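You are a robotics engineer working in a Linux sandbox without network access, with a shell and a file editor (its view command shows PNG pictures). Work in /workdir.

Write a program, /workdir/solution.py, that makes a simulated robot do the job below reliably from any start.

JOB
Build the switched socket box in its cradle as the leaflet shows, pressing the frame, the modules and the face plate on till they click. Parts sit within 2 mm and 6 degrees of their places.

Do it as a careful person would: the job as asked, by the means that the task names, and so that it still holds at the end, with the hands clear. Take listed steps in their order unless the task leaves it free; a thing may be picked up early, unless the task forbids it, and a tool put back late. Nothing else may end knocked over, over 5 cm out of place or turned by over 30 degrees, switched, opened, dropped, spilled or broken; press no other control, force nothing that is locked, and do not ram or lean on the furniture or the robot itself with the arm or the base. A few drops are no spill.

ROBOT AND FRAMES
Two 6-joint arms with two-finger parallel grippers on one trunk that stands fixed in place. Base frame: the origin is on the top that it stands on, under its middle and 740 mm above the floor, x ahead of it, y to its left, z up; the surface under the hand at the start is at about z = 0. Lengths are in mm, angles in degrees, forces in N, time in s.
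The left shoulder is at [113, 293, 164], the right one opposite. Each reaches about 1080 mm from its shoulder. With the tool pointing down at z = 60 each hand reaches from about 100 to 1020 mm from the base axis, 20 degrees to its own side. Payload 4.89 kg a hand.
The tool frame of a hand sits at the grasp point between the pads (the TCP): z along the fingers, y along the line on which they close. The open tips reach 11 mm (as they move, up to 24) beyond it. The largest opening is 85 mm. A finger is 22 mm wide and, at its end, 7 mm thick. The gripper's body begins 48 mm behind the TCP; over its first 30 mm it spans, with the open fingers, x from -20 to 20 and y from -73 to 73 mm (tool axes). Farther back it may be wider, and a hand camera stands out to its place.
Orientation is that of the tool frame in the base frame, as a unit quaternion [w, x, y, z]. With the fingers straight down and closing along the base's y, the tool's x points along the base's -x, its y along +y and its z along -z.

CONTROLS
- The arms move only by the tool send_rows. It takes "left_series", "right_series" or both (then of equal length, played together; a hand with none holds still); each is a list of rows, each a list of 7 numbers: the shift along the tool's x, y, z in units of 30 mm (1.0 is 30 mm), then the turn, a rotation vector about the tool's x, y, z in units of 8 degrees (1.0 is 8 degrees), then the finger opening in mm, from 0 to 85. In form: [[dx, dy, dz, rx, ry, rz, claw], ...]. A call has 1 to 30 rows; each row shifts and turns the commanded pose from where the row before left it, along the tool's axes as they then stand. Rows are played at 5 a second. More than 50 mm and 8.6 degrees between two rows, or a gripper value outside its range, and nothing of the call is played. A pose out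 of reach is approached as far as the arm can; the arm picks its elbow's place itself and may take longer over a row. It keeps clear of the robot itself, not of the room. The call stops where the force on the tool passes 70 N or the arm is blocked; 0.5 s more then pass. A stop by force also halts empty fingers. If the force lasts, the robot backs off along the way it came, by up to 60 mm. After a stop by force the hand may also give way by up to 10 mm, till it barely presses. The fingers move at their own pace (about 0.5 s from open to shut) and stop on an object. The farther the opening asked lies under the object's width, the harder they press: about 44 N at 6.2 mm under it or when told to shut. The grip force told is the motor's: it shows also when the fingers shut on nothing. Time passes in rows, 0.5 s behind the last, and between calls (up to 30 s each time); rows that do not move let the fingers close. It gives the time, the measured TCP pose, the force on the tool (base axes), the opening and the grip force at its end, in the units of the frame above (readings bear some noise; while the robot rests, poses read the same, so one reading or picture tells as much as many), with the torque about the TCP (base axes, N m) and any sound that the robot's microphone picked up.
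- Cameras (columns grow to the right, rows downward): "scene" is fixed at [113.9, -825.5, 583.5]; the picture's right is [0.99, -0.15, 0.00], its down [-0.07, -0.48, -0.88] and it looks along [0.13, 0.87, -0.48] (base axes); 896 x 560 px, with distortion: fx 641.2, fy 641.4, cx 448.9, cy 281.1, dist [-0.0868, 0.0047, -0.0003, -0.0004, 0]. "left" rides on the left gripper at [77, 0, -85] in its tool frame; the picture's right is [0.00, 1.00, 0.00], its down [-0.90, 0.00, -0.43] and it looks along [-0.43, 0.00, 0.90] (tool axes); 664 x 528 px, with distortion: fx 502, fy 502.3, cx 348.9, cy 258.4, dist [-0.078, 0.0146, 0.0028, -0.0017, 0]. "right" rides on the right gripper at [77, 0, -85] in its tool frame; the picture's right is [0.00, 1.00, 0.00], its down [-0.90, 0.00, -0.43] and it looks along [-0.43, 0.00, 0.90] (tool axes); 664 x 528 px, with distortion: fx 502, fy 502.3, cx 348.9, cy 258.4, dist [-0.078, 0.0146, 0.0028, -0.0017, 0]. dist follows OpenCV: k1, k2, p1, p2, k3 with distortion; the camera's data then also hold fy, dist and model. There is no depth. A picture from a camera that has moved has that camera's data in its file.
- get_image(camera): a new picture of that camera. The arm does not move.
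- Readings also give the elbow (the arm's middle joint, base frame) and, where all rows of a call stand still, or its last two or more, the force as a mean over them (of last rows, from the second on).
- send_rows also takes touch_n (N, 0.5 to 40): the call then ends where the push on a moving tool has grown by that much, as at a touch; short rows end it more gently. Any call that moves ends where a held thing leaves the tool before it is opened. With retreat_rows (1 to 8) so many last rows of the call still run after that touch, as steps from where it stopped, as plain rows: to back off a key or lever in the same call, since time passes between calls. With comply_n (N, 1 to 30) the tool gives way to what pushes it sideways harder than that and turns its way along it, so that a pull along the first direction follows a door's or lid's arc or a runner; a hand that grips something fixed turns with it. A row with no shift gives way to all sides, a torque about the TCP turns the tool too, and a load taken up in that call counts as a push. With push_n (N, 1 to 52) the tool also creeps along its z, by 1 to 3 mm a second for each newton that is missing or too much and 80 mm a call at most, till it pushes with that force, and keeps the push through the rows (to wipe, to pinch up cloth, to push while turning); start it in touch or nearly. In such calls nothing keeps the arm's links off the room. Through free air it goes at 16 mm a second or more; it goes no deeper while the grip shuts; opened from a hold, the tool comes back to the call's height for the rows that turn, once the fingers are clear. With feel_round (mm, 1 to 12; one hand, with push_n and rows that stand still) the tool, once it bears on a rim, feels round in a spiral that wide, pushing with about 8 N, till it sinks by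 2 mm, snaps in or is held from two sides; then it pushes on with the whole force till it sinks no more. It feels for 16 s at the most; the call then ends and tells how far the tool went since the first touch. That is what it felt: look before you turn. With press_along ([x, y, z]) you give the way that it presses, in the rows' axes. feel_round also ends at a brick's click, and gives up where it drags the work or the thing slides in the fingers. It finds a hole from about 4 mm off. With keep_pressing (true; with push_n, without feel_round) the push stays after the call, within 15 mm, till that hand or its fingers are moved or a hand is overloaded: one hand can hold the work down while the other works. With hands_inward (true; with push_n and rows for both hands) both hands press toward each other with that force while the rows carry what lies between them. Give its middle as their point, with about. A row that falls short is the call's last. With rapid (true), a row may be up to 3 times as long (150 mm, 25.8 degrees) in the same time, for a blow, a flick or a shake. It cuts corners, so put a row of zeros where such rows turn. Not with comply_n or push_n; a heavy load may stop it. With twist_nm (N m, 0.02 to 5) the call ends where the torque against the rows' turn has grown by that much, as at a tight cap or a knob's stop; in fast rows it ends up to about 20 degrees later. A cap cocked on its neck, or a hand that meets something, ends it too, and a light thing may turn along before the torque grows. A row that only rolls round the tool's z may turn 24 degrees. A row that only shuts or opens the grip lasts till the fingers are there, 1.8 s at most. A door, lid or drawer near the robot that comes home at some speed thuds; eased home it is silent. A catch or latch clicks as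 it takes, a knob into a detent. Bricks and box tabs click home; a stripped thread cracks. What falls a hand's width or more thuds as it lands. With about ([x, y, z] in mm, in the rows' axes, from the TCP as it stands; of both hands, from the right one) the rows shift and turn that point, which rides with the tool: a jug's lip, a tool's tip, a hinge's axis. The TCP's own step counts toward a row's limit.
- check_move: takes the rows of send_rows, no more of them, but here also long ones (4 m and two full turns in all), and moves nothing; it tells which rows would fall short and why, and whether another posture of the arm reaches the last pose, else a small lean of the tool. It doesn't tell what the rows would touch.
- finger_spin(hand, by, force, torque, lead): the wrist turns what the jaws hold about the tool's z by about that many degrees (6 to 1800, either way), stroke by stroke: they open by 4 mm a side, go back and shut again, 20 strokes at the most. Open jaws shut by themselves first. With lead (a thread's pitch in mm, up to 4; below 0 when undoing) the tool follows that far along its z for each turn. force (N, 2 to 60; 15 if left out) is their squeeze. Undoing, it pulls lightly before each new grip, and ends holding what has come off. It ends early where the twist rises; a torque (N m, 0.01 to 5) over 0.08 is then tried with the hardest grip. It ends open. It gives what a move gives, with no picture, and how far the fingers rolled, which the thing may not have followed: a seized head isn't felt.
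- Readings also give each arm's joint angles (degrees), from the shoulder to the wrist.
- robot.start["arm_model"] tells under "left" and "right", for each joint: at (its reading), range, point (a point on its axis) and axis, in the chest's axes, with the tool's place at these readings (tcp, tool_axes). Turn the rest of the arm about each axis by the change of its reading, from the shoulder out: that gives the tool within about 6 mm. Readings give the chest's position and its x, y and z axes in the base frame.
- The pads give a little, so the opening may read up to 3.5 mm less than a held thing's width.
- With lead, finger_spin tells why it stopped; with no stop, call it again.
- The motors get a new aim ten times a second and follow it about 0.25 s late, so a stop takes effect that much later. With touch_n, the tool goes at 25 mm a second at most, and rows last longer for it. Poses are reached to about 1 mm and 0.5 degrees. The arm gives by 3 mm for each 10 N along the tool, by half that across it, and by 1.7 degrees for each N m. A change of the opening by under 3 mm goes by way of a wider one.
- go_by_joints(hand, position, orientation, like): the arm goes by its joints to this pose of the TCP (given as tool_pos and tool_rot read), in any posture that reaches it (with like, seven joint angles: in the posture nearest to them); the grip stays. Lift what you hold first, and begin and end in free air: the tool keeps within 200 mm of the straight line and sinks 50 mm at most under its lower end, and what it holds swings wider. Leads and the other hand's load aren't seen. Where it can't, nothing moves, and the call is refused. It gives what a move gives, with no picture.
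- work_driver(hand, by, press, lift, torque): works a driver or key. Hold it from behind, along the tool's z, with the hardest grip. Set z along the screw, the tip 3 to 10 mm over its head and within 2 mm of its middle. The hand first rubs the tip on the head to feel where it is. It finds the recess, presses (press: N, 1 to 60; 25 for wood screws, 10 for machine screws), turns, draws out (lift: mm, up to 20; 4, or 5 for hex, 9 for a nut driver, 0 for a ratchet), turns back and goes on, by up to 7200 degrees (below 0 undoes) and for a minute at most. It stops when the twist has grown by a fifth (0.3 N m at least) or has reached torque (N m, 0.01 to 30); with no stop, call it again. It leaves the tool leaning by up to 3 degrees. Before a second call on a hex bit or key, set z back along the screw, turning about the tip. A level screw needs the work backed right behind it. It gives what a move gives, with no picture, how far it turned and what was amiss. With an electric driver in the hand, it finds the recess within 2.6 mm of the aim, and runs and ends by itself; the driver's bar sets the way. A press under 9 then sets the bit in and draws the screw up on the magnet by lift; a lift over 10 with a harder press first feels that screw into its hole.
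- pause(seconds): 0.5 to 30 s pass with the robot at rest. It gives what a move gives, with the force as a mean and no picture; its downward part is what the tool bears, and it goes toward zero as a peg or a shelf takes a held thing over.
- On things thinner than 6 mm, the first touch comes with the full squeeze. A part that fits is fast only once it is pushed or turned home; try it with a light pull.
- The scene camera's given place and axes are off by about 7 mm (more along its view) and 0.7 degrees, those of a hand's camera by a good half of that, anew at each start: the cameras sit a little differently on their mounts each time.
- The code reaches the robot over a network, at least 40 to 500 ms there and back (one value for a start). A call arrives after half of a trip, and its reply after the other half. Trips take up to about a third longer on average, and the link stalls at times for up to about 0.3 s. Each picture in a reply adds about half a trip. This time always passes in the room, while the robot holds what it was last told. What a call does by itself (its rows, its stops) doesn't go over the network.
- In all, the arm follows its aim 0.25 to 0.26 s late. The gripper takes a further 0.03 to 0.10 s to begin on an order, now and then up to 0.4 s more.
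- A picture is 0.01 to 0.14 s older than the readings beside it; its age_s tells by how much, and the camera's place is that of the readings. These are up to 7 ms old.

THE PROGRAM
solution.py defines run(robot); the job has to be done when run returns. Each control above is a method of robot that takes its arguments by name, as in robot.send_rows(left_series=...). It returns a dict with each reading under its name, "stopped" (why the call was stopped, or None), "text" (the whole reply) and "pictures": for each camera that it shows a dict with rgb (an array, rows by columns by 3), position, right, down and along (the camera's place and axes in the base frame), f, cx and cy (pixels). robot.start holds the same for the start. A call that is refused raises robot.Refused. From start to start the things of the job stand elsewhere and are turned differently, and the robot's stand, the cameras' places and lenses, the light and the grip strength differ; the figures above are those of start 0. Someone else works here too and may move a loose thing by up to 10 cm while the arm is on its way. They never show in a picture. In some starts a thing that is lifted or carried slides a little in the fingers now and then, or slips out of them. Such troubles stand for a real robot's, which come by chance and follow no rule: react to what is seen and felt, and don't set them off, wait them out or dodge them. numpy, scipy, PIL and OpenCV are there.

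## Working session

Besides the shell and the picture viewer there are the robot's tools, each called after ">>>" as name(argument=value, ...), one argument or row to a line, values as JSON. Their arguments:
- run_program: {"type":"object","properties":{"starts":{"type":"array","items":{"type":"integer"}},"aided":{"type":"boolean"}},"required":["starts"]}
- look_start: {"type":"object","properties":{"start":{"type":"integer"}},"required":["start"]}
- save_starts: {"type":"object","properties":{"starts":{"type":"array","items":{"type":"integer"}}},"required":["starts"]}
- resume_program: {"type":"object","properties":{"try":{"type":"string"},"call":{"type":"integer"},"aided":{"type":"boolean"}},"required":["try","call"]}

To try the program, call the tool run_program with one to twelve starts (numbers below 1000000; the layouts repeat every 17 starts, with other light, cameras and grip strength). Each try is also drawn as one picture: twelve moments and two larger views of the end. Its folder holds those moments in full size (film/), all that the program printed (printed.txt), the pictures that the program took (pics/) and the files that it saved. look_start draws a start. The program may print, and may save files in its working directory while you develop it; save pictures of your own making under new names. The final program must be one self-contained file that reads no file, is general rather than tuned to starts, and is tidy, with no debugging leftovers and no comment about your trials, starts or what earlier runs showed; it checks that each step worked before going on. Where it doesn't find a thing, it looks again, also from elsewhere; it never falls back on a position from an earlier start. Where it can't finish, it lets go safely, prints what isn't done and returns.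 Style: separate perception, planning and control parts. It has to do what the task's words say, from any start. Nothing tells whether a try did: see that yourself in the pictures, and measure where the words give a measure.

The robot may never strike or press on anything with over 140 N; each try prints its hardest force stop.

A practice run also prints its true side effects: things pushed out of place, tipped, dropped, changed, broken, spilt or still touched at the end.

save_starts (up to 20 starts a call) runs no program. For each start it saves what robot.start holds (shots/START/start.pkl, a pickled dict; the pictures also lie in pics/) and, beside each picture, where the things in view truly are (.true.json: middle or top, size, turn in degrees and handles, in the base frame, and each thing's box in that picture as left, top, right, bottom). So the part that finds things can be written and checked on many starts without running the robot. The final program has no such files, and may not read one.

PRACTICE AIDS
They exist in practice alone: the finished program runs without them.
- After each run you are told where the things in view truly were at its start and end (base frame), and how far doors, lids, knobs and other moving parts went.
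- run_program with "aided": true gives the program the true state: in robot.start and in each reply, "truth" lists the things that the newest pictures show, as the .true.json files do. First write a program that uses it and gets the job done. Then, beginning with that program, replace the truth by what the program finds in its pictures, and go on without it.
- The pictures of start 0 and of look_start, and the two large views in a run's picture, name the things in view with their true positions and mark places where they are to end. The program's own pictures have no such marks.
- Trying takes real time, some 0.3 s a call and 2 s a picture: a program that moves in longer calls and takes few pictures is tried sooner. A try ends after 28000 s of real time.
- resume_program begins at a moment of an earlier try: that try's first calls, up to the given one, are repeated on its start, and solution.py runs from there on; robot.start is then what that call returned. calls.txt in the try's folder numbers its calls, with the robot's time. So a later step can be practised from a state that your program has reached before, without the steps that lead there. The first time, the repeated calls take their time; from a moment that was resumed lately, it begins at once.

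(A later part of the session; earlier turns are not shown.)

```bash
cd /workdir/dev; cat src/00_head.py src/15_parts.py src/20_view.py
```

```text
"""Builds the switched socket box in its cradle, step by step as the leaflet shows.

Parts of the program: frames and shapes, perception, planning, control, the job.
Lengths are in mm and angles in degrees; a pose is a 4 x 4 matrix in the robot's base frame.
"""
import heapq
import itertools
from dataclasses import dataclass, replace
from functools import cached_property, lru_cache

import cv2
import numpy as np
from scipy.spatial import ConvexHull
from scipy.spatial.distance import cdist
from scipy.spatial.transform import Rotation

# ======================================================================================
# Frames
# ======================================================================================

UP = np.array([0.0, 0.0, 1.0])


def pose(rotation=None, position=(0.0, 0.0, 0.0)):
    matrix = np.eye(4)
    if rotation is not None:
        matrix[:3, :3] = rotation
    matrix[:3, 3] = position
    return matrix


def shift(x=0.0, y=0.0, z=0.0):
    return pose(None, (x, y, z))


def turn(axis, degrees):
    """A turn about "x", "y" or "z"."""
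    cos, sin = np.cos(np.radians(degrees)), np.sin(np.radians(degrees))
    i, j = {"x": (1, 2), "y": (2, 0), "z": (0, 1)}[axis]
    matrix = np.eye(4)
    matrix[i, i], matrix[i, j], matrix[j, i], matrix[j, j] = cos, -sin, sin, cos
    return matrix


def twist(vector):
    """The pose of a shift (first three numbers) and a rotation vector in degrees (last three)."""
    return pose(cv2.Rodrigues(np.radians(np.asarray(vector[3:6], float)))[0], vector[:3])


def untwist(matrix):
    spin = (matrix[(2, 0, 1), (1, 2, 0)] - matrix[(1, 2, 0), (2, 0, 1)]) / 2
    sine, cosine = np.linalg.norm(spin), (np.trace(matrix[:3, :3]) - 1.0) / 2
    if cosine < -0.9:
        return np.concatenate([matrix[:3, 3], Rotation.from_matrix(matrix[:3, :3]).as_rotvec(degrees=True)])
    return np.concatenate([matrix[:3, 3], spin * np.degrees(np.arctan2(sine, cosine)) / max(sine, 1e-12)])


def inverse(matrix):
    return pose(matrix[:3, :3].T, -matrix[:3, :3].T @ matrix[:3, 3])


def apply(matrix, points):
    return np.asarray(points, float) @ matrix[:3, :3].T + matrix[:3, 3]


def unit(vectors):
    return vectors / np.maximum(np.linalg.norm(vectors, axis=-1, keepdims=True), 1e-9)


def gap(first, second):
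    """Distance and angle between two poses."""
    vector = untwist(inverse(first) @ second)
    return np.linalg.norm(vector[:3]), np.linalg.norm(vector[3:])


def blend(first, second, share):
    return first @ twist(untwist(inverse(first) @ second) * share)


def wrap(degrees):
    return (degrees + 180.0) % 360.0 - 180.0


def heading(vector):
    return np.degrees(np.arctan2(vector[1], vector[0]))


def angle_between(first, second):
    return np.degrees(np.arccos(np.clip(unit(first) @ unit(second), -1.0, 1.0)))


def swing(start, end):
    """The smallest rotation that takes one direction to another."""
    axis = unit(np.cross(start, end))
    return twist(np.r_[0.0, 0.0, 0.0, axis * angle_between(start, end)])


def turned_in_place(matrix, rotation):
    return pose(rotation[:3, :3] @ matrix[:3, :3], matrix[:3, 3])


TOOL_DOWN = turn("y", 180.0)


# ======================================================================================
# The kit. Each thing's frame lies in the middle of its underside, with z up.
# ======================================================================================

def shell_shape():
    """The back shell; its notched wall is at -y."""
    front = (-30.0, -27.6)
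    half = [box((57.6, 60.0), 30.0, (0.0, 30.0)),
            slab([(36.0, 0.0), (60.0, 0.0), (60.0, 30.0), (37.5, 30.0), (36.0, 28.5)], front),
            box((20.0, 36.0), front, (0.0, 12.0)),
            box((46.6, 57.6), 12.0, (0.0, 30.0)),
            np.vstack([disc(51.0, 0.0, 2.7, (30.0, 33.0)), disc(51.0, 0.0, 1.0, (36.5,))]),
            box((18.2, 18.9), (-7.0, 11.0), (0.0, 5.3))]
    whole = [box(60.0, 30.0, (0.0, 3.1)), box(60.0, (27.6, 30.0), (0.0, 30.0)),
             slab([(-20.0, 0.0), (20.0, 0.0), (20.0, 28.5), (18.5, 30.0), (-18.5, 30.0), (-20.0, 28.5)], front),
             box(18.9, (-7.0, -6.3), (0.0, 5.3)), box(18.9, (10.3, 11.0), (0.0, 5.3))]
    return Shape(mirrored([(points, WHITE) for points in half], 0) + [(points, WHITE) for points in whole], 2.5)


def board_shape():
    """The work board with the cradle, the empty nests and the frame's stand, in the shell's frame."""
    cradle = [(box((40.0, 70.5), (30.8, 40.5), (0.0, 8.5)), BROWN), (box((60.8, 70.5), (15.0, 40.5), (0.0, 8.5)), BROWN)]
    nests = [box((x - 14.5, x + 14.5), (-40.0, 6.0), (0.0, 5.0)) for x in (111.0, 158.0, 205.0, 252.0)]
    nests += [box((x - 16.5, x + 16.5), (-33.5, -14.5), (0.0, 5.0)) for x in (-186.0, -243.0)]
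    stand = box((-241.0, -139.0), (49.0, 91.0), (0.0, 10.0))
    return Shape([(box(280.0, (-60.0, 150.0), (-BOARD_THICKNESS, 0.0)), WOOD)] + mirrored(mirrored(cradle, 0), 1)
                 + [(points, BROWN) for points in nests + [stand]], 8.0)


def terminal_shape():
    screws = [(disc(x, y, 2.15, (13.0, 15.05)), BRASS) for x in (-3.05, 3.05) for y in (-10.0, 0.0, 10.0)]
    holes = [(slab(circle(y, 6.5, 2.0), (-6.95, 6.95))[:, (1, 0, 2)], BRASS) for y in (-10.0, 0.0, 10.0)]
    return Shape([(bevelled(6.85, 16.85, (0.2, 15.0), 1.2), GREEN)] + screws + holes, 1.5)


def entry_shape():
    """Two flanges and a web between them, all tapered at the foot."""
    flange = np.vstack([box(8.8, (3.25, 4.2), (0.0, 0.1)), box(10.95, (1.85, 4.2), (2.1, 17.8))])
    web = np.vstack([box(5.6, 0.15, (0.0, 0.1)), box(7.6, 1.85, (2.1, 17.8))])
    return Shape(mirrored([(flange, DARK)], 1) + [(web, DARK)], 1.2)


def frame_shape():
    def rail(inner, outer, length):
        return np.vstack([box((inner, outer), length, (0.0, 5.6)), box((inner + 1.2, outer), length, (5.6, 6.8))])

    ends = mirrored([(rail(42.5, 56.55, 26.5), GREY)], 0)
    sides = mirrored([(rail(17.4, 26.5, 56.55)[:, (1, 0, 2)], GREY)], 1)
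    bars = [(np.vstack([box((x - 1.5, x + 1.5), 20.0, (0.0, 5.6)), box((x - 0.4, x + 0.4), 20.0, (6.7, 6.8))]), GREY)
            for x in (-22.0, 0.0, 22.0)]
    return Shape(ends + sides + bars, 2.5)


def module_shape(face):
    return Shape([(bevelled(10.6, 19.95, (17.9, 27.1), 1.2), WHITE), (box(8.5, 17.2, (0.2, 17.9)), DARK)] + face, 1.5)


def plate_shape():
    def rim(inner, outer, length):
        return [np.vstack([box((inner, outer), length, (13.0, 14.1)), box((inner, outer - 0.9), length - 0.9, (14.1, 15.0))]),
                box((outer - 2.55, outer), length, (0.0, 14.1))]

    ends = [(points, WHITE) for points in rim(44.5, 59.95, 30.0)]
    sides = [(points[:, (1, 0, 2)], WHITE) for points in rim(20.65, 30.0, 59.95)]
    return Shape(mirrored(ends, 0) + mirrored(sides, 1), 2.5)


@dataclass(eq=False)
class Kind:
    """A kind of part. It looks the same after a half turn about z and is fitted with the fingers closing along its y."""
    name: str
    shape: Shape
    grip_zone: np.ndarray = None    # the box on whose sides the pads bear
    grip_depth: float = 0.0         # how far the finger tips go below the top of that box
    lead_in: float = 0.0            # the height over its seat at which the part meets the box
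    entered: float = 0.0            # below this height over its seat it has found its way in
    press_opening: float = 0.0      # the opening at which the finger tips can press on it
    snaps: bool = False
    upright_bonus: float = 0.03

    @cached_property
    def rests(self):
        """The poses in which the part lies still on a level surface, with its middle over the origin."""
        hull, poses = ConvexHull(self.shape.corners), []
        for plane in hull.equations:
            corners = self.shape.corners[np.abs(self.shape.corners @ plane[:3] + plane[3]) < 0.2]
            lying = swing(plane[:3], -UP) if plane[2] < 0.999 else turn("x", 180.0)
            lying = shift(*-apply(lying, self.shape.middle)[:2], -plane[3]) @ lying
            steady = ConvexHull(apply(lying, corners)[:, :2]).equations[:, 2].max() < -0.28 * apply(lying, self.shape.middle)[2]
            if steady and not any(np.allclose(np.abs(other[2, :3]), np.abs(lying[2, :3]), atol=0.2)
                                  and abs(other[2, 2] - lying[2, 2]) < 0.5 for other in poses):
                poses.append(lying)
        return sorted(poses, key=lambda lying: -lying[2, 2])

    @cached_property
    def ways_to_lie(self):
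        """The rests, with those on a side both ways round."""
        return self.rests + [rest @ turn("z", 180.0) for rest in self.rests if abs(rest[2, 2]) < 0.99]


BOARD_THICKNESS = 9.0
LOW_FIXTURES = 21.0
BOARD = board_shape()
LEAFLET = Shape([(slab([(-2.0, 0.0), (193.0, 0.0), (160.0, 266.0), (150.0, 268.0), (-2.0, 3.0)], (-213.0, 213.0)), UNKNOWN)])
ROCKER = [(bevelled(7.9, 15.5, (26.0, 29.9), 1.2), RED)]
SLOTS = mirrored([(box(4.0, (5.3, 7.6), (26.0, 27.15)), DARK), (disc(0.0, 9.35, 2.8, (26.0, 27.15)), DARK)], 1)
MODULE_CAP = box(10.6, 20.0, (18.0, 27.0))

SHELL = Kind("back shell", shell_shape())
TERMINAL = Kind("terminal block", terminal_shape(), box(7.0, 17.0, (0.0, 15.0)), 8.5, 2.2, 1.1, upright_bonus=0.1)
ENTRY = Kind("cord entry", entry_shape(), box(11.0, 4.4, (0.0, 18.0)), 9.0, 18.0, 4.0, upright_bonus=0.05)
FRAME = Kind("frame", frame_shape(), box(56.5, 26.5, (0.0, 7.0)), 5.0, 6.5, 2.2, 39.0, True, upright_bonus=0.1)
SWITCH = Kind("switch", module_shape(ROCKER), MODULE_CAP, 6.8, 18.0, 13.5, 34.0, True)
OUTLET = Kind("outlet", module_shape(SLOTS), MODULE_CAP, 6.8, 18.0, 13.5, 28.0, True)
PLATE = Kind("face plate", plate_shape(), box(60.0, 30.0, (0.0, 15.0)), 10.0, 8.0, 2.2, 44.0, True)
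MODULES = (SWITCH, OUTLET)

# The leaflet's steps in their order: each part with its seat in the shell's frame.
LEAFLET_STEPS = [(TERMINAL, shift(0.0, 2.0, 3.3) @ turn("z", 90.0)),
                 (ENTRY, shift(-28.0, -28.8, 12.0)), (ENTRY, shift(28.0, -28.8, 12.0)),
                 (FRAME, shift(0.0, 0.0, 30.0)),
                 (SWITCH, shift(-11.0, 0.0, 19.0)), (SWITCH, shift(11.0, 0.0, 19.0)),
                 (OUTLET, shift(-33.0, 0.0, 19.0)), (OUTLET, shift(33.0, 0.0, 19.0)),
                 (PLATE, shift(0.0, 0.0, 30.0))]


def on_board(placed):
    """The pose made level and set on the board's top."""
    return shift(*placed[:2, 3], BOARD_THICKNESS) @ turn("z", heading(placed[:3, 0]))


@lru_cache(maxsize=None)
def box_shape(steps):
    """The shell with the parts of these steps in it."""
    parts = [(apply(seat, points), material) for kind, seat in (LEAFLET_STEPS[step] for step in steps)
             for points, material in kind.shape.solids]
    return Shape(SHELL.shape.solids + parts, 3.0)


# ======================================================================================
# Perception: pictures and edges
# ======================================================================================

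LOOKS = np.array([[75, 108, 88], [150, 122, 80], [110, 76, 48], [205, 205, 205], [125, 130, 140],
                  [40, 40, 42], [185, 48, 42], [45, 112, 55], [150, 105, 45], [60, 60, 60]], float)


def stated_pose(picture):
    left, _, right = np.linalg.svd(np.array([picture["right"], picture["down"], picture["along"]]).T)
    return pose(left @ right, picture["position"])


@lru_cache(maxsize=None)
def finger_shape(opening):
    """What hides the scene from a hand's own camera, in the tool frame."""
    tip, inner = tip_depth(opening), opening / 2
    pad = box(11.3, (inner - 0.2, inner + 7.0), (tip - 39.0, tip + 0.3))
    bracket = box(12.0, (inner + 2.0, inner + 15.0), (tip - 45.0, tip - 4.0))
    links = np.vstack([box(20.0, (inner - 3.0, inner + 26.0), (tip - 60.0, tip - 33.0)), box(20.0, (10.0, 50.0 + 0.35 * opening), (-70.0, -45.0))])
    return Shape(mirrored([(pad, UNKNOWN), (bracket, UNKNOWN), (links, UNKNOWN)], 1))


class View:
    """A picture from a hand's camera, with the place from which it was taken."""

    def __init__(self, picture, tool, mount, opening):
        self.rgb = cv2.GaussianBlur(picture["rgb"][..., :3].astype(np.float32), (0, 0), 0.7)
        self.size = np.array(self.rgb.shape[1::-1])
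        self.focal = np.array([picture["f"], picture.get("fy", picture["f"])])
        self.centre = np.array([picture["cx"], picture["cy"]])
        self.distortion = np.array(picture.get("dist", np.zeros(5)), float)
        self.tool, self.pose = tool, tool @ mount
        self.fingers = (finger_shape(round(opening)), tool)
        self.fits = None

    @property
    def origin(self):
        return self.pose[:3, 3]

    def pixels(self, local):
        """The pixels of points given in the camera's frame."""
        depth = np.maximum(local[..., 2], 1.0)
        x, y = np.clip(local[..., 0] / depth, -1.5, 1.5), np.clip(local[..., 1] / depth, -1.5, 1.5)
        k1, k2, p1, p2, k3 = self.distortion
        square = x * x + y * y
        gain = 1.0 + square * (k1 + square * (k2 + square * k3))
        bent = [x * gain + 2 * p1 * x * y + p2 * (square + 2 * x * x), y * gain + p1 * (square + 2 * y * y) + 2 * p2 * x * y]
        return np.stack(bent, axis=-1) * self.focal + self.centre

    def project(self, points):
        return self.pixels(apply(inverse(self.pose), points))

    def rays(self, pixels):
        matrix = np.array([[self.focal[0], 0.0, self.centre[0]], [0.0, self.focal[1], self.centre[1]], [0.0, 0.0, 1.0]])
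        flat = cv2.undistortPoints(np.asarray(pixels, float).reshape(-1, 1, 2), matrix, self.distortion).reshape(-1, 2)
        return unit(np.c_[flat, np.ones(len(flat))]) @ self.pose[:3, :3].T

    def on_level(self, pixels, height):
        """Where the rays of pixels come down to a height."""
        rays = self.rays(pixels)
        return self.origin + rays * (height - self.origin[2]) / np.minimum(rays[:, 2:], -0.05)

    def inside(self, pixels, border=3.0):
        return np.all((pixels > border) & (pixels < self.size - 1 - border), axis=-1)

    def colours(self, pixels):
        pixels = pixels.astype(np.float32)
        return cv2.remap(self.rgb, pixels[..., 0], pixels[..., 1], cv2.INTER_LINEAR, borderMode=cv2.BORDER_REPLICATE)


class Contour:
    """The edges of a shape that should show in a view, and where they are found in it."""

    def __init__(self, view, shape, placed, scene):
        self.view = view
        points, directions = shape.edges
        world = apply(placed, points)
        pixels = view.project(world)
        tangents = unit(view.project(apply(placed, points + 0.1 * directions)) - pixels)
        normals = tangents[:, ::-1] * (-1.0, 1.0)
        shown = np.flatnonzero(view.inside(pixels))
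        expected = np.zeros((len(shown), 3))
        if len(shown):
            ranges = np.linalg.norm(world[shown] - view.origin, axis=1)
            everything = [(shape, placed), view.fingers, *scene]
            sides = [cast(everything, view.origin, view.rays(pixels[shown] + side * normals[shown])) for side in (-1.2, 1.2)]
            distances, materials, faces, owners = (np.array(column) for column in zip(*sides))
            offsets = np.minimum(distances, 5000.0) - ranges
            own = ((owners == 0) & (np.abs(offsets) < 2.5)).any(axis=0) & (offsets > -2.5).all(axis=0)
            shades = (0.75 + 0.25 * faces[..., 2]) * np.where((offsets > 3.0) & (owners == 0), 0.8, 1.0)
            looks = LOOKS[materials] * shades[..., None]
            expected = looks[1] - looks[0]
            distinct = np.linalg.norm(expected, axis=1) > 0.12 * np.linalg.norm(looks, axis=2).max(axis=0)
            kept = own & distinct & (materials != UNKNOWN).all(axis=0)
            shown, expected = shown[kept], expected[kept]
        self.points, self.normals, self.expected = points[shown], normals[shown], unit(expected)
        self.found, self.weights = pixels[shown], np.zeros(len(shown))

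    def search(self, placed, reach):
        """Looks across each edge, so many pixels far, for the best change of colour."""
        if not len(self.points):
            return
        pixels = self.view.project(apply(placed, self.points))
        steps = np.arange(-reach - 1.5, reach + 1.6, 0.5)
        lines = pixels[:, None] + self.normals[:, None] * steps[:, None]
        along = self.normals[:, None, ::-1] * (-1.0, 1.0)
        profiles = sum(self.view.colours(lines + side * along) for side in (-1.5, 0.0, 1.5)) / 3
        changes, steps = profiles[:, 2:] - profiles[:, :-2], steps[1:-1]
        strength = np.linalg.norm(changes, axis=2)
        agreement = 0.6 + 0.4 * (unit(changes) * self.expected[:, None]).sum(axis=2)
        peaks = np.zeros_like(strength)
        peaks[:, 1:-1] = (strength[:, 1:-1] >= strength[:, :-2]) & (strength[:, 1:-1] > strength[:, 2:])
        merits = peaks * np.sqrt(strength) * agreement * np.exp(-0.5 * (steps / reach) ** 2)
        rows, best = np.arange(len(pixels)), np.clip(merits.argmax(axis=1), 1, len(steps) - 2)
        before, peak, after = (strength[rows, best + i] for i in (-1, 0, 1))
        offsets = steps[best] + 0.25 * np.clip((before - after) / np.minimum(before - 2 * peak + after, -1e-6), -1.0, 1.0)
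        brightness = profiles[rows, best + 1].mean(axis=1)
        self.found = pixels + self.normals * offsets[:, None]
        self.weights = peaks[rows, best] * agreement[rows, best] * np.clip((peak - 1.0) / (3.0 + 0.07 * brightness), 0.0, 1.0)

    def misses(self, to_camera):
        """How many pixels each edge lies off what was found, with the shape at a pose in the camera's frame."""
        return ((self.view.pixels(apply(to_camera, self.points)) - self.found) * self.normals).sum(axis=1)


def solve(misses, weights, start, priors, tolerance, rounds=3):
    """Robust least squares: the values for which the weighted misses (pixels) and the priors (sigmas) are smallest."""
    values = np.array(start, float)
    for _ in range(rounds):
        errors, pulls = misses(values), priors(values)
        nudged = values + 0.01 * np.eye(len(values))
        slopes = np.array([misses(other) - errors for other in nudged]).T / 0.01
        prior_slopes = np.array([priors(other) - pulls for other in nudged]).T / 0.01
        step = np.zeros(len(values))
        for _ in range(4):
            trust = weights / (1.0 + ((errors + slopes @ step) / tolerance) ** 2) ** 2 / (2.0 * tolerance) ** 2
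            information = slopes.T @ (slopes * trust[:, None]) + prior_slopes.T @ prior_slopes
            step = -np.linalg.solve(information, slopes.T @ (trust * errors) + prior_slopes.T @ pulls)
        values += step
    return values


def fit_edges(views, shape, placed, scene, prior, sigmas, reaches=(6.0, 4.0, 2.5, 1.5), frame=None):
    """The pose at which a shape's edges match the views. The prior's sigmas hold along the axes of the given frame."""
    pivot = pose(None if frame is None else frame[:3, :3], apply(prior, shape.middle))
    local = inverse(pivot) @ prior
    values = untwist(inverse(pivot) @ placed @ inverse(local))
    for reach in reaches:
        contours = [Contour(view, shape, placed, scene) for view in views]
        for contour in contours:
            contour.search(placed, reach)
        cameras = [inverse(view.pose) @ pivot for view in views]

        def misses(vector):
            moved = twist(vector) @ local
            return np.concatenate([contour.misses(camera @ moved) for contour, camera in zip(contours, cameras)])

        weights = np.concatenate([contour.weights for contour in contours])
        values = solve(misses, weights, values, lambda vector: vector / sigmas, reach / 2.0, 2)
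        placed = pivot @ twist(values) @ local
    return placed, float((weights * (np.abs(misses(values)) < 1.0)).sum() / max(len(weights), 20))


def calibrate(views, shape, poses, scene, mount):
    """The camera's true pose in the tool frame and the pose of a shape on the board, from its pose as each view shows it."""
    placed, values = on_board(poses[0]), np.zeros(12)
    sigmas = np.array([5.0, 5.0, 5.0, 0.25, 0.25, 0.2, 20.0, 20.0, 0.05, 0.03, 0.03, 10.0])
    for tolerance in (30.0, 8.0, 2.0, 1.0, 0.7):
        contours = [Contour(view, shape, seen, scene) for view, seen in zip(views, poses)]
        for contour, seen in zip(contours, poses):
            contour.search(seen, 2.0)

        def misses(vector):
            camera, moved = mount @ twist(vector[:6]), placed @ twist(vector[6:])
            return np.concatenate([contour.misses(inverse(contour.view.tool @ camera) @ moved) for contour in contours])

        weights = np.concatenate([contour.weights for contour in contours])
        values = solve(misses, weights, values, lambda vector: vector / sigmas, tolerance)
    return mount @ twist(values[:6]), placed @ twist(values[6:]), float((weights * (np.abs(misses(values)) < 1.0)).mean())
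```

```bash
cd /workdir/dev; cat src/35_grasp.py; cat rv.py fake.py xdrop2.py debug.py
```

```text
# ======================================================================================
# Planning: grasps and places
# ======================================================================================

APPROACH = 26.0
RELEASE_GAP = 8.0
ROOMY = [(14.0, 0.0), (7.0, 0.0)]       # how much wider than a part the fingers open, and how far off its middle they come in
TIGHT = [(7.0, 2.0), (7.0, -2.0), (4.5, 0.0), (4.5, 1.0), (4.5, -1.0)]
SLIDING_STEP = np.array([2.5, 2.5, 7.5])


@dataclass
class Grasp:
    """A way to take hold of a part."""
    pose: np.ndarray            # the tool's pose in the part's frame
    width: float                # the part's width between the pads
    gape: float = 0.0           # the opening on the way to it
    aside: float = 0.0          # how far off the part's middle the open fingers stand
    flip: float = 0.0           # the turn about its own z with which the part is to go into its seat
    rest: np.ndarray = None     # or the way in which it is to be laid down


def load_spheres(hold):
    shape = hold.kind.shape
    points = apply(hold.pose, np.vstack([shape.sample(60)[0], box(*zip(shape.low, shape.high))]))
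    return np.c_[points, np.full(len(points), 1.0)]


def can_work(space, tool, openings, room):
    """Whether the hand can come to a pose along its z and has this much room there at each of these openings."""
    for back in (0.0, 12.0, APPROACH, 45.0):
        stage = tool @ shift(z=-back)
        if space.arm_room(stage, max(openings)) < (6.5 if back >= APPROACH else 3.0):
            return False
        if min(space.finger_room(stage, opening) for opening in openings) < room:
            return False
    return True


def with_gape(space, placed, grasp, gapes=ROOMY):
    """The grasp with the first of some openings that has room round a part at a pose, or None."""
    for extra, aside in gapes:
        if can_work(space, placed @ grasp.pose @ shift(y=aside), (grasp.width, grasp.width + extra), 0.7):
            return replace(grasp, gape=grasp.width + extra, aside=aside)
    return None


def joint_way(space, start, end):
    angles = [space.kinematics.joints(tool) for tool in (start, end)]
    return np.inf if angles[1] is None else 0.0 if angles[0] is None else float(np.abs(angles[1] - angles[0]).sum())


def fitting_grasps(space, part, step, seat, near):
    """Grasps by which a part can be picked up and put into a step's seat, the best first."""
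    kind, space = part.kind, space.without(part)
    width, top = 2 * kind.grip_zone[:, 1].max(), kind.grip_zone[:, 2].max()
    outward = np.sign(LEAFLET_STEPS[step][1][0, 3])
    slides = [2.5 * outward] if kind in MODULES else [0.0, 0.3 * kind.shape.half[0], -0.3 * kind.shape.half[0]]
    for slide, tilt in itertools.product(slides, (0.0, 10.0, -10.0)):
        options = []
        for hand_flip, flip in itertools.product((0.0, 180.0), repeat=2):
            rise = top - kind.grip_depth + 11.0 * np.sin(np.radians(abs(tilt)))
            in_seat = shift(slide, 0.0, rise) @ turn("y", tilt) @ turn("z", hand_flip) @ TOOL_DOWN @ shift(z=-tip_depth(width))
            grasp = Grasp(turn("z", flip) @ in_seat, width, flip=flip)
            pick, place = part.pose @ grasp.pose, seat @ in_seat
            cost = joint_way(space, near, pick) + joint_way(space, pick, place) + 200.0 * (outward * in_seat[0, 0] > 0.0)
            options.append((cost, place, grasp))
        for _, place, grasp in sorted(options, key=lambda option: option[0]):
            if can_work(space, place, (width, width + RELEASE_GAP), 0.0) and (grasp := with_gape(space, part.pose, grasp)):
                yield grasp


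def pressing_poses(space, step, seat, near):
    """The tool's poses with the finger tips on a step's part in its seat."""
    kind = LEAFLET_STEPS[step][0]
    top = shift(z=kind.grip_zone[:, 2].max())
    tools = [seat @ top @ turn("z", flip) @ TOOL_DOWN @ shift(z=-tip_depth(kind.press_opening)) for flip in (0.0, 180.0)]
    tools = [tool for tool in tools if space.arm_room(tool, kind.press_opening) > 3.0]
    return sorted(tools, key=lambda tool: joint_way(space, near, tool))


def rolls(kind, placed):
    """The axes across which a part can be held, each with a way to lay it down as it lies or nearer to upright, the best first."""
    options = []
    for axis, rest in itertools.product((1, 0, 2), kind.ways_to_lie):
        level = abs(placed[2, axis]) < 0.6 and abs(rest[2, axis]) < 0.15
        farthest = 125.0 if rest[2, 2] > placed[2, 2] + 0.5 else 60.0
        if level and kind.shape.half[axis] < 35.0 and angle_between(rest[2, :3], placed[2, :3]) < farthest:
            options.append((axis, rest))
    return sorted(options, key=lambda option: -round(option[1][2, 2]))


def pinches(shape, axes):
    """Places for the finger tips in a frame whose y is the closing line, with the width held and the area touched at each."""
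    points, areas, materials = shape.skin
    points, areas = apply(inverse(axes), points), areas @ axes[:3, 1]
    nearest = points[np.abs(points[:, 0]) < 15.0, 2].min()
    tips = np.array([(x, 0.0, nearest + depth) for x in range(-12, 13, 3) for depth in range(3, 23)])
    reaches, touched = [], []
    for sign in (1.0, -1.0):
        face = sign * areas > 0.1
        inside = np.minimum(11.0 - np.abs(points[face, 0] - tips[:, :1]), tips[:, 2:] - points[face, 2])
        heights = np.where(inside > -2.0, sign * points[face, 1], -100.0)
        reaches.append(heights.max(axis=1))
        worth = np.where(materials[face] == RED, -1000.0, sign * areas[face])
        touched.append(((inside > 0.0) & (heights > reaches[-1][:, None] - 0.4)) @ worth)
    tips[:, 1] = (reaches[0] - reaches[1]) / 2
    return tips, reaches[0] + reaches[1], np.minimum(*touched)


def grasps_across(kind, placed, axis, rest):
    """Grasps across one of a part's axes that keep the hand off the surface as it lies now and as it is to lie, firmest first."""
    direction, options = np.eye(3)[axis], []
    lying = [shift(z=-apply(placed, kind.shape.corners)[:, 2].min()) @ placed, rest]
    downs = [unit(-way[2, :3] * (1.0 - direction)) for way in lying]
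    for tilt in np.arange(-56.0, 57.0, 7.0):
        along = twist(np.r_[0.0, 0.0, 0.0, tilt * direction])[:3, :3] @ unit(downs[0] + downs[1])
        if max(angle_between(along, down) for down in downs) > 67.0:
            continue
        axes = pose(np.array([np.cross(direction, along), direction, along]).T, kind.shape.middle)
        tips, widths, areas = pinches(kind.shape, axes)
        corners = np.array([apply(way @ axes, tips + (x, 0.0, 0.0))[:, 2] for way in lying for x in (-11.0, 11.0)])
        usable = (areas > 10.0) & (corners.min(axis=0) > 1.3)
        for slide in np.unique(tips[:, 0]):
            for i, flip in itertools.product(np.flatnonzero(usable & (tips[:, 0] == slide))[::-4], (0.0, 180.0)):
                tool = axes @ shift(*tips[i]) @ turn("z", flip) @ shift(z=-tip_depth(widths[i]))
                if min(lowest(way @ tool, HAND_SPHERES) for way in lying) > 6.0:
                    merit = 50.0 * np.log(min(areas[i], 200.0)) - abs(tilt) - abs(slide)
                    options.append((merit, Grasp(tool, round(widths[i], 1), rest=rest)))
    return [grasp for _, grasp in sorted(options, key=lambda option: -option[0])]


def free_spots(bench, kind, near):
    """Level places with room for a part and the fingers; first those close to the box, on the side of a point."""
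    cell, scene = 5.0, bench.full_scene(edges=0.0)
    ground = np.dstack(np.meshgrid(np.arange(-10.0, 520.0, cell), np.arange(-480.0, 481.0, cell)))
    levels = level_under(scene, ground.reshape(-1, 2)).reshape(ground.shape[:2]).astype(np.float32)
    reach = cv2.getStructuringElement(cv2.MORPH_ELLIPSE, (2 * int((np.hypot(*kind.shape.half[:2]) + 25.0) / cell) + 1,) * 2)
    highest = cv2.dilate(levels, reach, borderValue=100.0)
    free = (highest - cv2.erode(levels, reach) < 1.0) & (highest < BOARD_THICKNESS + 2.0) & (np.linalg.norm(ground, axis=2) > 160.0)
    spots = np.dstack([ground, levels])[::6, ::6][free[::6, ::6]]
    return spots[np.argsort(np.linalg.norm(spots - (near + 2.0 * bench.shell[:3, 3]) / 3.0, axis=1))]


def resting_places(space, spots, hold, rest, tool):
    """Poses at free spots in which a part held like this can be laid down and be taken up again, the nearest first."""
    next_grasps = [grasp for roll in rolls(hold.kind, rest)[:1] for grasp in grasps_across(hold.kind, rest, *roll)[:16]]
    for spot in spots[:25]:
        places = [shift(*spot) @ turn("z", yaw) @ rest for yaw in range(0, 360, 20)]
        for place in sorted(places, key=lambda place: joint_way(space, tool, place @ inverse(hold.pose))):
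            if can_work(space, shift(z=2.0) @ place @ inverse(hold.pose), (hold.width, hold.width + 2 * RELEASE_GAP), 0.5):
                if any(with_gape(space, place, grasp) for grasp in next_grasps):
                    yield place


def rolling_grasps(space, bench, part):
    """Grasps by which a part can be moved to a free spot and, if it does not stand, be rolled nearer to upright."""
    space, spots = space.without(part), free_spots(bench, part.kind, part.middle)
    for gapes, (axis, rest) in itertools.product((ROOMY, TIGHT), rolls(part.kind, part.pose)):
        free = (with_gape(space, part.pose, grasp, gapes) for grasp in grasps_across(part.kind, part.pose, axis, rest))
        for grasp in itertools.islice(filter(None, free), 12):
            hold = Hold(part.kind, inverse(grasp.pose), grasp.width)
            if next(resting_places(space, spots, hold, rest, part.pose @ grasp.pose), None) is not None:
                yield grasp


def finger_rests(space, part):
    """Tool poses with the shut finger tips on top of a part: for each turn of the hand the one nearest to its middle."""
    points = apply(part.pose, part.kind.shape.sample(500)[0])
    top = points[points[:, 2] > points[:, 2].max() - 1.5]
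    offsets, yaws = sorted(itertools.product(range(-12, 13, 2), repeat=2), key=np.linalg.norm), list(range(0, 360, 30))
    for offset in offsets:
        for yaw in list(yaws):
            tips = shift(*top.mean(axis=0)[:2] + offset, top[:, 2].max()) @ turn("z", yaw) @ TOOL_DOWN
            tool = tips @ shift(z=-tip_depth(0.0))
            if np.all(np.abs(apply(inverse(tips), top)[:, :2]) < (10.0, 6.0), axis=1).mean() > 0.15 and can_work(space, tool, (0.0,), 1.0):
                yaws.remove(yaw)
                yield tool


def foot_spheres(part):
    """Small spheres along the rim of a part's underside."""
    points, areas, _ = part.kind.shape.skin
    points, normals = apply(part.pose, points), unit(areas) @ part.pose[:3, :3].T
    rim = (points[:, 2] < points[:, 2].min() + 3.0) & (np.abs(normals[:, 2]) < 0.7)
    return np.c_[(points - 1.2 * normals)[rim, :2], np.tile((points[:, 2].min() + 2.0, 1.2), (rim.sum(), 1))]


def sliding_moves(space, part, tool):
    """The moves, each from the start, by which the finger tips best slide a part to where there is room to take hold of it."""
    grasps = [grasp for roll in rolls(part.kind, part.pose) for grasp in grasps_across(part.kind, part.pose, *roll)]
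    grasps = [grasp for grasp in grasps if angle_between((part.pose @ grasp.pose)[:3, 2], -UP) < 8.0]
    grasps, foot, pivot = grasps[::2 * (len(grasps) // 20) + 1], foot_spheres(part), part.middle
    steps = [(step, np.linalg.norm(step * SLIDING_STEP * (1.0, 1.0, 0.25))) for step in itertools.product((-1, 0, 1), repeat=3)]
    queue, ways, best = [(0.0, (0, 0, 0), None)], {None: []}, (200.0, [])
    while grasps and queue and queue[0][0] < best[0] and len(ways) < 8000:
        cost, node, before = heapq.heappop(queue)
        if node in ways:
            continue
        x, y, yaw = node * SLIDING_STEP
        move = shift(*pivot) @ shift(x, y) @ turn("z", yaw) @ shift(*-pivot)
        ways[node] = ways[before] + [move]
        if space.finger_room(move @ tool, 0.0) < 1.0 or space.kinematics.joints(move @ tool) is None:
            continue
        rubbing = max(-space.room(carried(move, foot)), 0.0)
        room = max(space.finger_room(move @ part.pose @ grasp.pose, grasp.width + 4.5) for grasp in grasps)
        total = cost + 8.0 * max(4.0 - room, 0.0) + 20.0 * rubbing
        if room > 1.0 and before is not None and total < best[0]:
            best = (total, ways[node])
        for step, length in steps:
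            heapq.heappush(queue, (cost + length * (1.0 + 5.0 * rubbing), tuple(a + b for a, b in zip(node, step)), node))
    return best[1]


def sliding_paths(space, part):
    """Paths of the tool that slide a part out of close quarters."""
    space = space.without(part)
    for tool in itertools.islice(finger_rests(space, part), 4):
        path = [move @ tool for move in sliding_moves(space, part, tool)]
        if path and all(space.arm_room(stage, 0.0) > 3.0 for stage in path):
            yield path
from lib import *
import lib
def loadrun(run):
    d=glob.glob('/workdir/runs/%s*'%run)[0]
    f=open(d+'/views.pkl','rb'); L=[]
    while 1:
        try: L.append(pickle.load(f))
        except EOFError: break
    ps=sorted([p for p in glob.glob(d+'/pics/*.png') if not os.path.basename(p).startswith('000')], key=lambda p:int(os.path.basename(p).split('_')[0]))
    if len(ps)!=len(L): print('mismatch',len(ps),len(L))
    for x,p in zip(L,ps): x['file']=p
    return {x['n']:x for x in L}
def view(x):
    pic=dict(rgb=cv2.imread(x['file'])[...,::-1],f=x['focal'][0],fy=x['focal'][1],cx=x['centre'][0],cy=x['centre'][1],dist=x['dist'])
    return View(pic,x['tool'],x['mount'],x['opening'])
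KIND={k.name:k for k in (TERMINAL,ENTRY,FRAME,SWITCH,OUTLET,PLATE)}
def bench_of(x):
    b=Bench([np.array([60.,420,164]),np.array([60.,-420,164])]); b.shell,b.leaflet,b.done=x['shell'],x['leaflet'],set(x['done']); b.board_turn=None if x['board'] is None else np.eye(4); b.located=True
    b.loose=[Sighting(KIND[l[0]],*l[1:]) for l in x['loose']]
    return b
if __name__=='__main__':
    R=loadrun(sys.argv[1]); ims=[]
    for n in sys.argv[2:]:
        im=cv2.imread(R[int(n)]['file'])[...,::-1].copy(); cv2.putText(im,n,(5,20),0,.7,(255,255,0),2); ims.append(im)
    sheet(ims,W=664*min(len(ims),3 if len(ims)>4 else 2))
from rv import *
import json
class Fake:
    """kinematics only"""
    class Refused(Exception): pass
    def __init__(s,start):
        s.start=pickle.load(open('/workdir/shots/%d/start.pkl'%start,'rb')); s.calls=0; s.rows=0
        s.state={k:v for k,v in s.start.items() if k!='pictures'}
        s.kin={k:Kinematics(s.start['arm_model'][k],np.array(s.start['chest position'])) for k in ('left','right')}
        s.tool={}
        for k in s.kin:
            w,x,y,z=s.start[k+'_tool_rot']; s.tool[k]=pose(Rotation.from_quat((x,y,z,w)).as_matrix(),s.start[k+'_tool_pos'])
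    def send_rows(s,**kw):
        s.calls+=1
        for k in s.kin:
            for r in kw.get(k+'_series',[]):
                s.rows+=1
                s.tool[k]=s.tool[k]@twist(np.r_[np.array(r[:3])*30,np.array(r[3:6])*8]); s.state[k+'_opening']=r[6]
            x,y,z,w=Rotation.from_matrix(s.tool[k][:3,:3]).as_quat(); s.state[k+'_tool_rot']=[w,x,y,z]; s.state[k+'_tool_pos']=s.tool[k][:3,3]
            j=s.kin[k].joints(s.tool[k])
            if j is not None: s.state[k+'_joint angles']=np.insert(j,2,0)
        return dict(s.state,stopped=None,text='')
    def check_move(s,**kw): return dict(text='ok')
    def get_image(s,camera): return dict(pictures=s.start['pictures'])
def truth(start):
    T={}
    for f in glob.glob('/workdir/shots/%d/pics/*.true.json'%start):
        d=json.load(open(f))
        for t in (d if isinstance(d,list) else d.get('things',d.get('truth'))):
            L=T.setdefault(t['name'],[])
            if not any(np.linalg.norm(np.subtract(u['centre'],t['centre']))<3 for u in L): L.append(t)
    return T
def setup(start):
    r=Fake(start); j=Job(r); T=truth(start); b=j.bench; j.hands.draw_in()
    c=T['socket back shell'][0]['centre'] if 'socket back shell' in T else np.round((np.array(T['grey mounting frame'][0]['centre'])-(25,190,0)-(230,-125,0))/50)*50+(185,-125,0); b.shell=shift(c[0],c[1],9)@turn('z',-90); b.board_turn=np.eye(4); b.located=True
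    t=T.get('socket leaflet',[dict(centre=np.array(c)+(330,0,0),yaw=-90)])[0]; b.leaflet=shift(*t['centre'][:2],0)@turn('z',t['yaw']+90)@shift(-97)
    b.loose=[Sighting(NAME[n],truepose(t),.9,.9,1,200,True) for n in NAME for t in T.get(n,[])]
    return r,j,T
def restore(run,n):
    R=loadrun(run); x=R[n]; start=int(run.split('start')[1])%17
    r=Fake(start); j=Job(r); h=j.hands
    if h.arm.side!=x['side']: h.arm,h.other=h.other,h.arm
    for a,t in ((h.arm,x['tool']),(h.other,h.other.kinematics.forward(PARKED)[0])):
        r.tool[a.side]=t; a.read(r.send_rows()); a.aim=a.tool; a.mount=x['mount']; a.calibrated=True
    b=bench_of(x); j.bench.__dict__.update({k:getattr(b,k) for k in ('shell','board_turn','leaflet','done','loose','located')})
    return r,j,R


# ---- practice experiment: lets the upper parts go over the box to exercise the recovery
_ins, _dropped = Hands.insert, set()
SETBACKS_PER_STEP = 6
def _insert(self, step):
    rng = np.random.default_rng(int(abs(self.bench.shell[0, 3]) * 1000) + step)
    if step in (3, 4, 6, 7, 8) and step not in _dropped:
        _dropped.add(step)
        kind = LEAFLET_STEPS[step][0]
        for _ in range(10):
            far = rng.choice([1.5, 6.0, 25.0])
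            off = np.r_[rng.uniform(-far, far, 2), kind.lead_in + rng.uniform(12, 30)]
            goal = shift(*off) @ turned_in_place(self.over_seat(step, 0.0), turn('z', rng.uniform(-far, far)))
            if self.travel(goal): break
        _log('DROP', step, off)
        self.arm.set_claw(self.hold.width + 10); self.arm.set_claw(self.hold.width - SQUEEZE)
        if far < 5: self.bench.begun.add(step)
        self.check_hold()
    return _ins(self, step)
Hands.insert = _insert


# ---- development logging
import pickle, time, traceback, copy
_S = dict(clock=0.0, calls=0, depth=0, truth=[], views=[], t0=time.time(), fits=[], meas=[])
_NAME = {'green terminal block': TERMINAL, 'black cord entry': ENTRY, 'grey mounting frame': FRAME, 'red switch module': SWITCH, 'outlet module': OUTLET, 'face plate': PLATE}
def _log(*a):
    np.set_printoptions(precision=1, suppress=True, linewidth=200)
    with open('log.txt', 'a') as f: print('%4d %5.0f' % (_S['calls'], _S['clock']), ' ' * _S['depth'], *a, file=f)
def _fmt(x):
    if isinstance(x, Sighting): return '<%s %s t%.0f c%.2f e%.2f s%.1f%s>' % (x.kind.name, x.middle.round(), x.tilt, x.colours, x.edges, x.share, ' I' * x.inspected)
    if isinstance(x, Kind): return x.name
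    if isinstance(x, Grasp): return 'G(w%.0f g%.0f a%.0f %s%s)' % (x.width, x.gape, x.aside, x.pose[:3, 3].round(), '' if x.rest is None else ' rest%s' % x.rest[2, :3].round())
    if isinstance(x, View): return 'V%d' % x.number
    if isinstance(x, np.ndarray) and x.shape == (4, 4): return 'P%s z%s h%.1f' % (x[:3, 3].round(1), x[:3, 2].round(1), heading(x[:3, 0]))
    if isinstance(x, (list, tuple)): return '[' + ' '.join(map(_fmt, x[:7])) + ']'
    if isinstance(x, (float, np.floating)): return '%.1f' % x
    return str(x)[:60] if not callable(x) else ''
def _true(kind, middle):
    ts = [t for t in _S['truth'] if t['name'] in _NAME]
    if not ts: return ''
    t = min(ts, key=lambda t: np.linalg.norm(middle - t['centre']))
    return 'TRUE %s err%s yaw%.0f tilt%.0f' % ('' if _NAME[t['name']] is kind else t['name'] + '!!', (middle - t['centre']).round(1), t['yaw'], t['tilt'])
class _Robot:
    def __init__(self, robot): self.r, self.start, self.Refused = robot, robot.start, robot.Refused
    def __getattr__(self, name):
        def call(**k):
            _S['calls'] += 1
            o = getattr(self.r, name)(**k)
            _S['clock'] = o.get('clock', _S['clock'])
            if name == 'get_image' and 'truth' in o: _S['truth'] = o['truth']
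            heard = [l for l in o['text'].splitlines() if l.startswith('heard')]
            if name == 'send_rows' and (o['stopped'] or heard):
                side = 'left' if 'left_series' in k else 'right'
                _log('   !', str(o['stopped'])[:90], heard, o[side + '_tool_pos'], o[side + '_contact_force'], o[side + '_opening'])
            if name == 'check_move' and 'fall short' in o['text']: _log('   check:', o['text'][:200].replace('\n', ' '))
            return o
        return call
def _wrap(cls, name, after=None, quiet=False):
    f = getattr(cls, name)
    def g(self, *a, **k):
        if not quiet: _log(name, *map(_fmt, a))
        _S['depth'] += 1; _S['fits'].clear(); _S['meas'].clear()
        try: r = f(self, *a, **k)
        finally: _S['depth'] -= 1
        if after: after(self, r, *a)
        return r
    setattr(cls, name, g)
_look = Arm.look
def _look2(self):
    v = _look(self); v.number = _S['calls']; b = _S['job'].bench; h = _S['job'].hands.hold
    with open('views.pkl', 'ab') as f:
        pickle.dump(dict(n=v.number, side=self.side, tool=self.tool, mount=self.mount, opening=self.opening, truth=_S['truth'], focal=v.focal, centre=v.centre, dist=v.distortion,
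                         shell=b.shell, board=b.board, leaflet=b.leaflet, done=set(b.done), loose=[(p.kind.name, p.pose, p.colours, p.edges, p.share, p.distance, p.inspected) for p in b.loose],
                         hold=h and (h.kind.name, h.pose, h.width, h.seen)), f)
    return v
Arm.look = _look2
_fit, _meas = fit_edges, measure
def fit_edges(*a):
    r = _fit(*a); _S['fits'].append(r[1]); return r
def measure(*a):
    r = _meas(*a); _S['meas'].append(r); return r
def _hold_after(b, r, view, hold):
    placed = view.tool @ hold.pose; was = _S.get('hold'); _S['hold'] = hold.pose
    _log('  hold', _fmt(view), 'q%.2f/%.2f' % (_S['fits'][0], max(_S['fits'][1:])), 'in tool', apply(hold.pose, hold.kind.shape.middle), 'pitch%.1f' % np.degrees(np.arcsin(hold.pose[0, 2])),
         'h%.1f' % heading(placed[:3, 0]), _true(hold.kind, apply(placed, hold.kind.shape.middle)))
_wrap(Bench, 'track_hold', _hold_after, True)
_wrap(Bench, 'track_shell', lambda b, r, view, *a: _log('  shell', _fmt(view), 'q' + '/'.join('%.2f' % q for q in _S['fits']), _fmt(b.shell)), True)
_wrap(Bench, 'track_part', lambda b, r, view, part: _log('  part', _fmt(view), r, _fmt(_S['meas'][-1:]), 'h%.1f' % heading(part.pose[:3, 0]), _true(part.kind, part.middle)), True)
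_wrap(Bench, 'state_of', lambda b, r, views, step: _log('  state', step, _fmt(views), ['SEATED', 'ENTERED', 'ASTRAY'][r[0]], *[_fmt(s) for s in _S['meas'][:1] + [max(_S['meas'], key=lambda s: s.merit)]], untwist(inverse(b.seat(step)) @ r[1].pose), _true(r[1].kind, r[1].middle)), True)
_wrap(Bench, 'examine', lambda b, r, views, part: _log('  examined', _fmt(views), *[_fmt(p) + 'h%.1f ' % heading(p.pose[:3, 0]) + _true(p.kind, p.middle) for p in b.loose if np.linalg.norm(p.middle - part.middle) < 40]), True)
_wrap(Job, 'get_bearings', lambda j, r: (_log('  leaflet', _fmt(j.bench.leaflet), 'board', _fmt(j.bench.board)), [_log('   ', _fmt(p)) for p in j.bench.loose]))
_wrap(Job, 'calibrate', lambda j, r, c: _log('  cal', _fmt(r), _fmt(j.bench.shell), _fmt(j.hands.arm.mount), np.round(np.array(_S['fits'][-12:]) * 100)))
for _n in ('fetch', 'inspect', 'change_over', 'secure', 'check_inner_parts'): _wrap(Job, _n)
_wrap(Job, 'seek', lambda j, r, *a: _log('  sought', _fmt(r)), True)
_wrap(Hands, 'pick', lambda h, r, *a: _log('  picked', r, h.arm.side, h.arm.opening))
_wrap(Hands, 'insert', lambda h, r, *a: _log('  inserted', r))
_wrap(Hands, 'press', lambda h, r, *a: _log('  pressed', r))
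_wrap(Hands, 'line_up', lambda h, r, step, height: _log('  lined', untwist(inverse(h.bench.seat(step)) @ h.arm.tool @ h.hold.pose)), True)
_wrap(Hands, 'let_go')
_wrap(Arm, 'feel_for_opening')
_wrap(Arm, 'go_back')
_wrap(Hands, 'lay_down')
_wrap(Hands, 'slide', lambda h, r, part, path: _log('  slid', r, len(path), apply(inverse(h.bench.shell), part.middle), 'h%.0f' % heading(part.pose[:3, 0])))
_wrap(Hands, 'withdraw')
_wrap(Hands, 'travel', lambda h, r, goal, *a: r or _log('  no way', _fmt(goal)), True)
_settle, _go = Arm.settle, Arm.go
def _settle2(self, goal, *a, **k):
    _S['trail'] = [untwist(inverse(goal) @ self.tool)]
    r = _settle(self, goal, *a, **k)
    with open('settle.txt', 'a') as f: print(_S['calls'], a, ' | '.join(' '.join('%.2f' % x for x in v) for v in _S.pop('trail')), file=f)
    return r
def _go2(self, goal, **k):
    r = _go(self, goal, **k); _S.get('trail', []).append(untwist(inverse(goal) @ self.tool)); return r
Arm.settle, Arm.go = _settle2, _go2
_init, _proceed, _run = Job.__init__, Job.proceed, run
def _init2(self, robot): _init(self, robot); _S['job'] = self
def _proceed2(self):
    try: _proceed(self)
    except Exception as e:
        _log('SETBACK', repr(e)[:200]); raise
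Job.__init__, Job.proceed = _init2, _proceed2
def run(robot):
    try: _run(_Robot(robot))
    except Exception:
        _log(traceback.format_exc()); print(traceback.format_exc()[-700:])
    _log('END cpu %.0f real %.0f' % (time.process_time(), time.time() - _S['t0']))
```

```bash
cd /workdir/dev; ls ../runs | tail -24; cat lib.py | head -40; cat L; cat build.py
```

```text
021_start151
021_start152
022_start105
022_start112
022_start116
022_start204
022_start205
022_start206
022_start209
022_start210
022_start213
022_start214
022_start219
022_start220
023_start223
023_start224
023_start226
023_start228
023_start229
023_start233
023_start234
023_start235
023_start237
023_start240
import os; os.environ["OPENBLAS_NUM_THREADS"]="1"
import pickle,glob,time,sys,os
_d=os.path.dirname(os.path.abspath(__file__))
for _f in sorted(glob.glob(_d+'/src/*.py')): exec(compile(open(_f).read(),_f,'exec'))
np.set_printoptions(precision=2,suppress=True,linewidth=200)
CAMERA_IN_TOOL = pose(np.array([[0.0, 1.0, 0.0], [-0.903, 0.0, -0.4297], [-0.4297, 0.0, 0.903]]).T, (77.0, 0.0, -85.0))
def mkview(x,mount=CAMERA_IN_TOOL): return View(x['pic'],x['tool'],mount,x['opening'])
def draw(v,shape,P,scene=(),S=3,pad=12,im=None):
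    c=Contour(v,shape,P,list(scene)); px=v.project(apply(P,c.points)); c.search(P,1.5)
    al=v.project(apply(P,shape.corners)); lo=np.maximum(al.min(0)-pad,0).astype(int); hi=np.minimum(al.max(0)+pad,v.size).astype(int)
    im=cv2.resize(v.rgb[lo[1]:hi[1],lo[0]:hi[0]].clip(0,255).astype(np.uint8),None,fx=S,fy=S,interpolation=cv2.INTER_CUBIC)
    ms=c.misses(inverse(v.pose)@P)
    for p,w,m in zip(px,c.weights,ms): cv2.circle(im,tuple(int(round(q)) for q in ((p-lo+.5)*S-.5)),1,(255,255,0) if w>.3 and abs(m)<1 else (255,0,255),-1)
    return im
def sheet(ims,W=1700,f='/tmp/a.png'):
    rows=[[]]
    for im in ims:
        if sum(i.shape[1] for i in rows[-1])+im.shape[1]>W and rows[-1]: rows.append([])
        rows[-1].append(im[:,:W])
    out=np.zeros((sum(max(i.shape[0] for i in r) for r in rows),W,3),np.uint8); y=0
    for r in rows:
        x=0
        for i in r: out[y:y+i.shape[0],x:x+i.shape[1]]=i; x+=i.shape[1]
        y+=max(i.shape[0] for i in r)
    cv2.imwrite(f,out[...,::-1])
def ortho(v,M,z,ext,res,axes=(0,1,2)):
    xs=np.arange(ext[0],ext[1],1/res); ys=np.arange(ext[3],ext[2],-1/res)
    X,Y=np.meshgrid(xs,ys); P=np.zeros(X.shape+(3,)); P[...,axes[0]]=X;P[...,axes[1]]=Y;P[...,axes[2]]=z
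    im=v.colours(v.project(apply(M,P))).clip(0,255).astype(np.uint8); big=10 if res>3 else 50
    for x in range(int(np.ceil(ext[0])),int(ext[1])):
        if res<=3 and x%10: continue
        c=int(round((x-ext[0])*res)); L=14 if x%big==0 else 9 if x%5==0 else 4
        cv2.line(im,(c,0),(c,L),(255,255,0))
        if x%big==0 and c<im.shape[1]: cv2.putText(im,str(x),(c-8,28),0,.4,(255,255,0)); im[30::6,c]=(255,0,255)
    for y in range(int(np.ceil(ext[2])),int(ext[3])):
        if res<=3 and y%10: continue
        c=int(round((ext[3]-y)*res)); L=14 if y%big==0 else 9 if y%5==0 else 4
        cv2.line(im,(0,c),(L,c),(255,255,0))
        if y%big==0 and c<im.shape[0]: cv2.putText(im,str(y),(16,c+4),0,.4,(255,255,0)); im[c,40::6]=(255,0,255)
    return im
#!/bin/bash
# L run from to  (call numbers)
awk -v a=${2:-0} -v b=${3:-99999} '$1>=a && $1<=b' /workdir/runs/*$1/log.txt | sed 's/the force on the tool changed by as much as was asked; the *c*//; s/stopped in row/row/; s/ hand):/)/; s/  */ /g; s/terminal block/term/g; s/cord entry/entry/g; s/z\[-*0. -*0. -*1.\] //g; s/TRUE err/T/' | cut -c1-${W:-175}
import glob,sys,os
d=os.path.dirname(os.path.abspath(__file__))
s=''.join(open(f).read() for f in sorted(glob.glob(d+'/src/*.py')))
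if 'clean' not in sys.argv: s+=open(d+'/debug.py').read()
for a in sys.argv[1:]:
    if a.endswith('.py'): s+=open(d+'/'+a).read()
open(d+'/../solution.py','w').write(s); compile(s,'solution.py','exec'); print(len(s.splitlines()),'lines')
```

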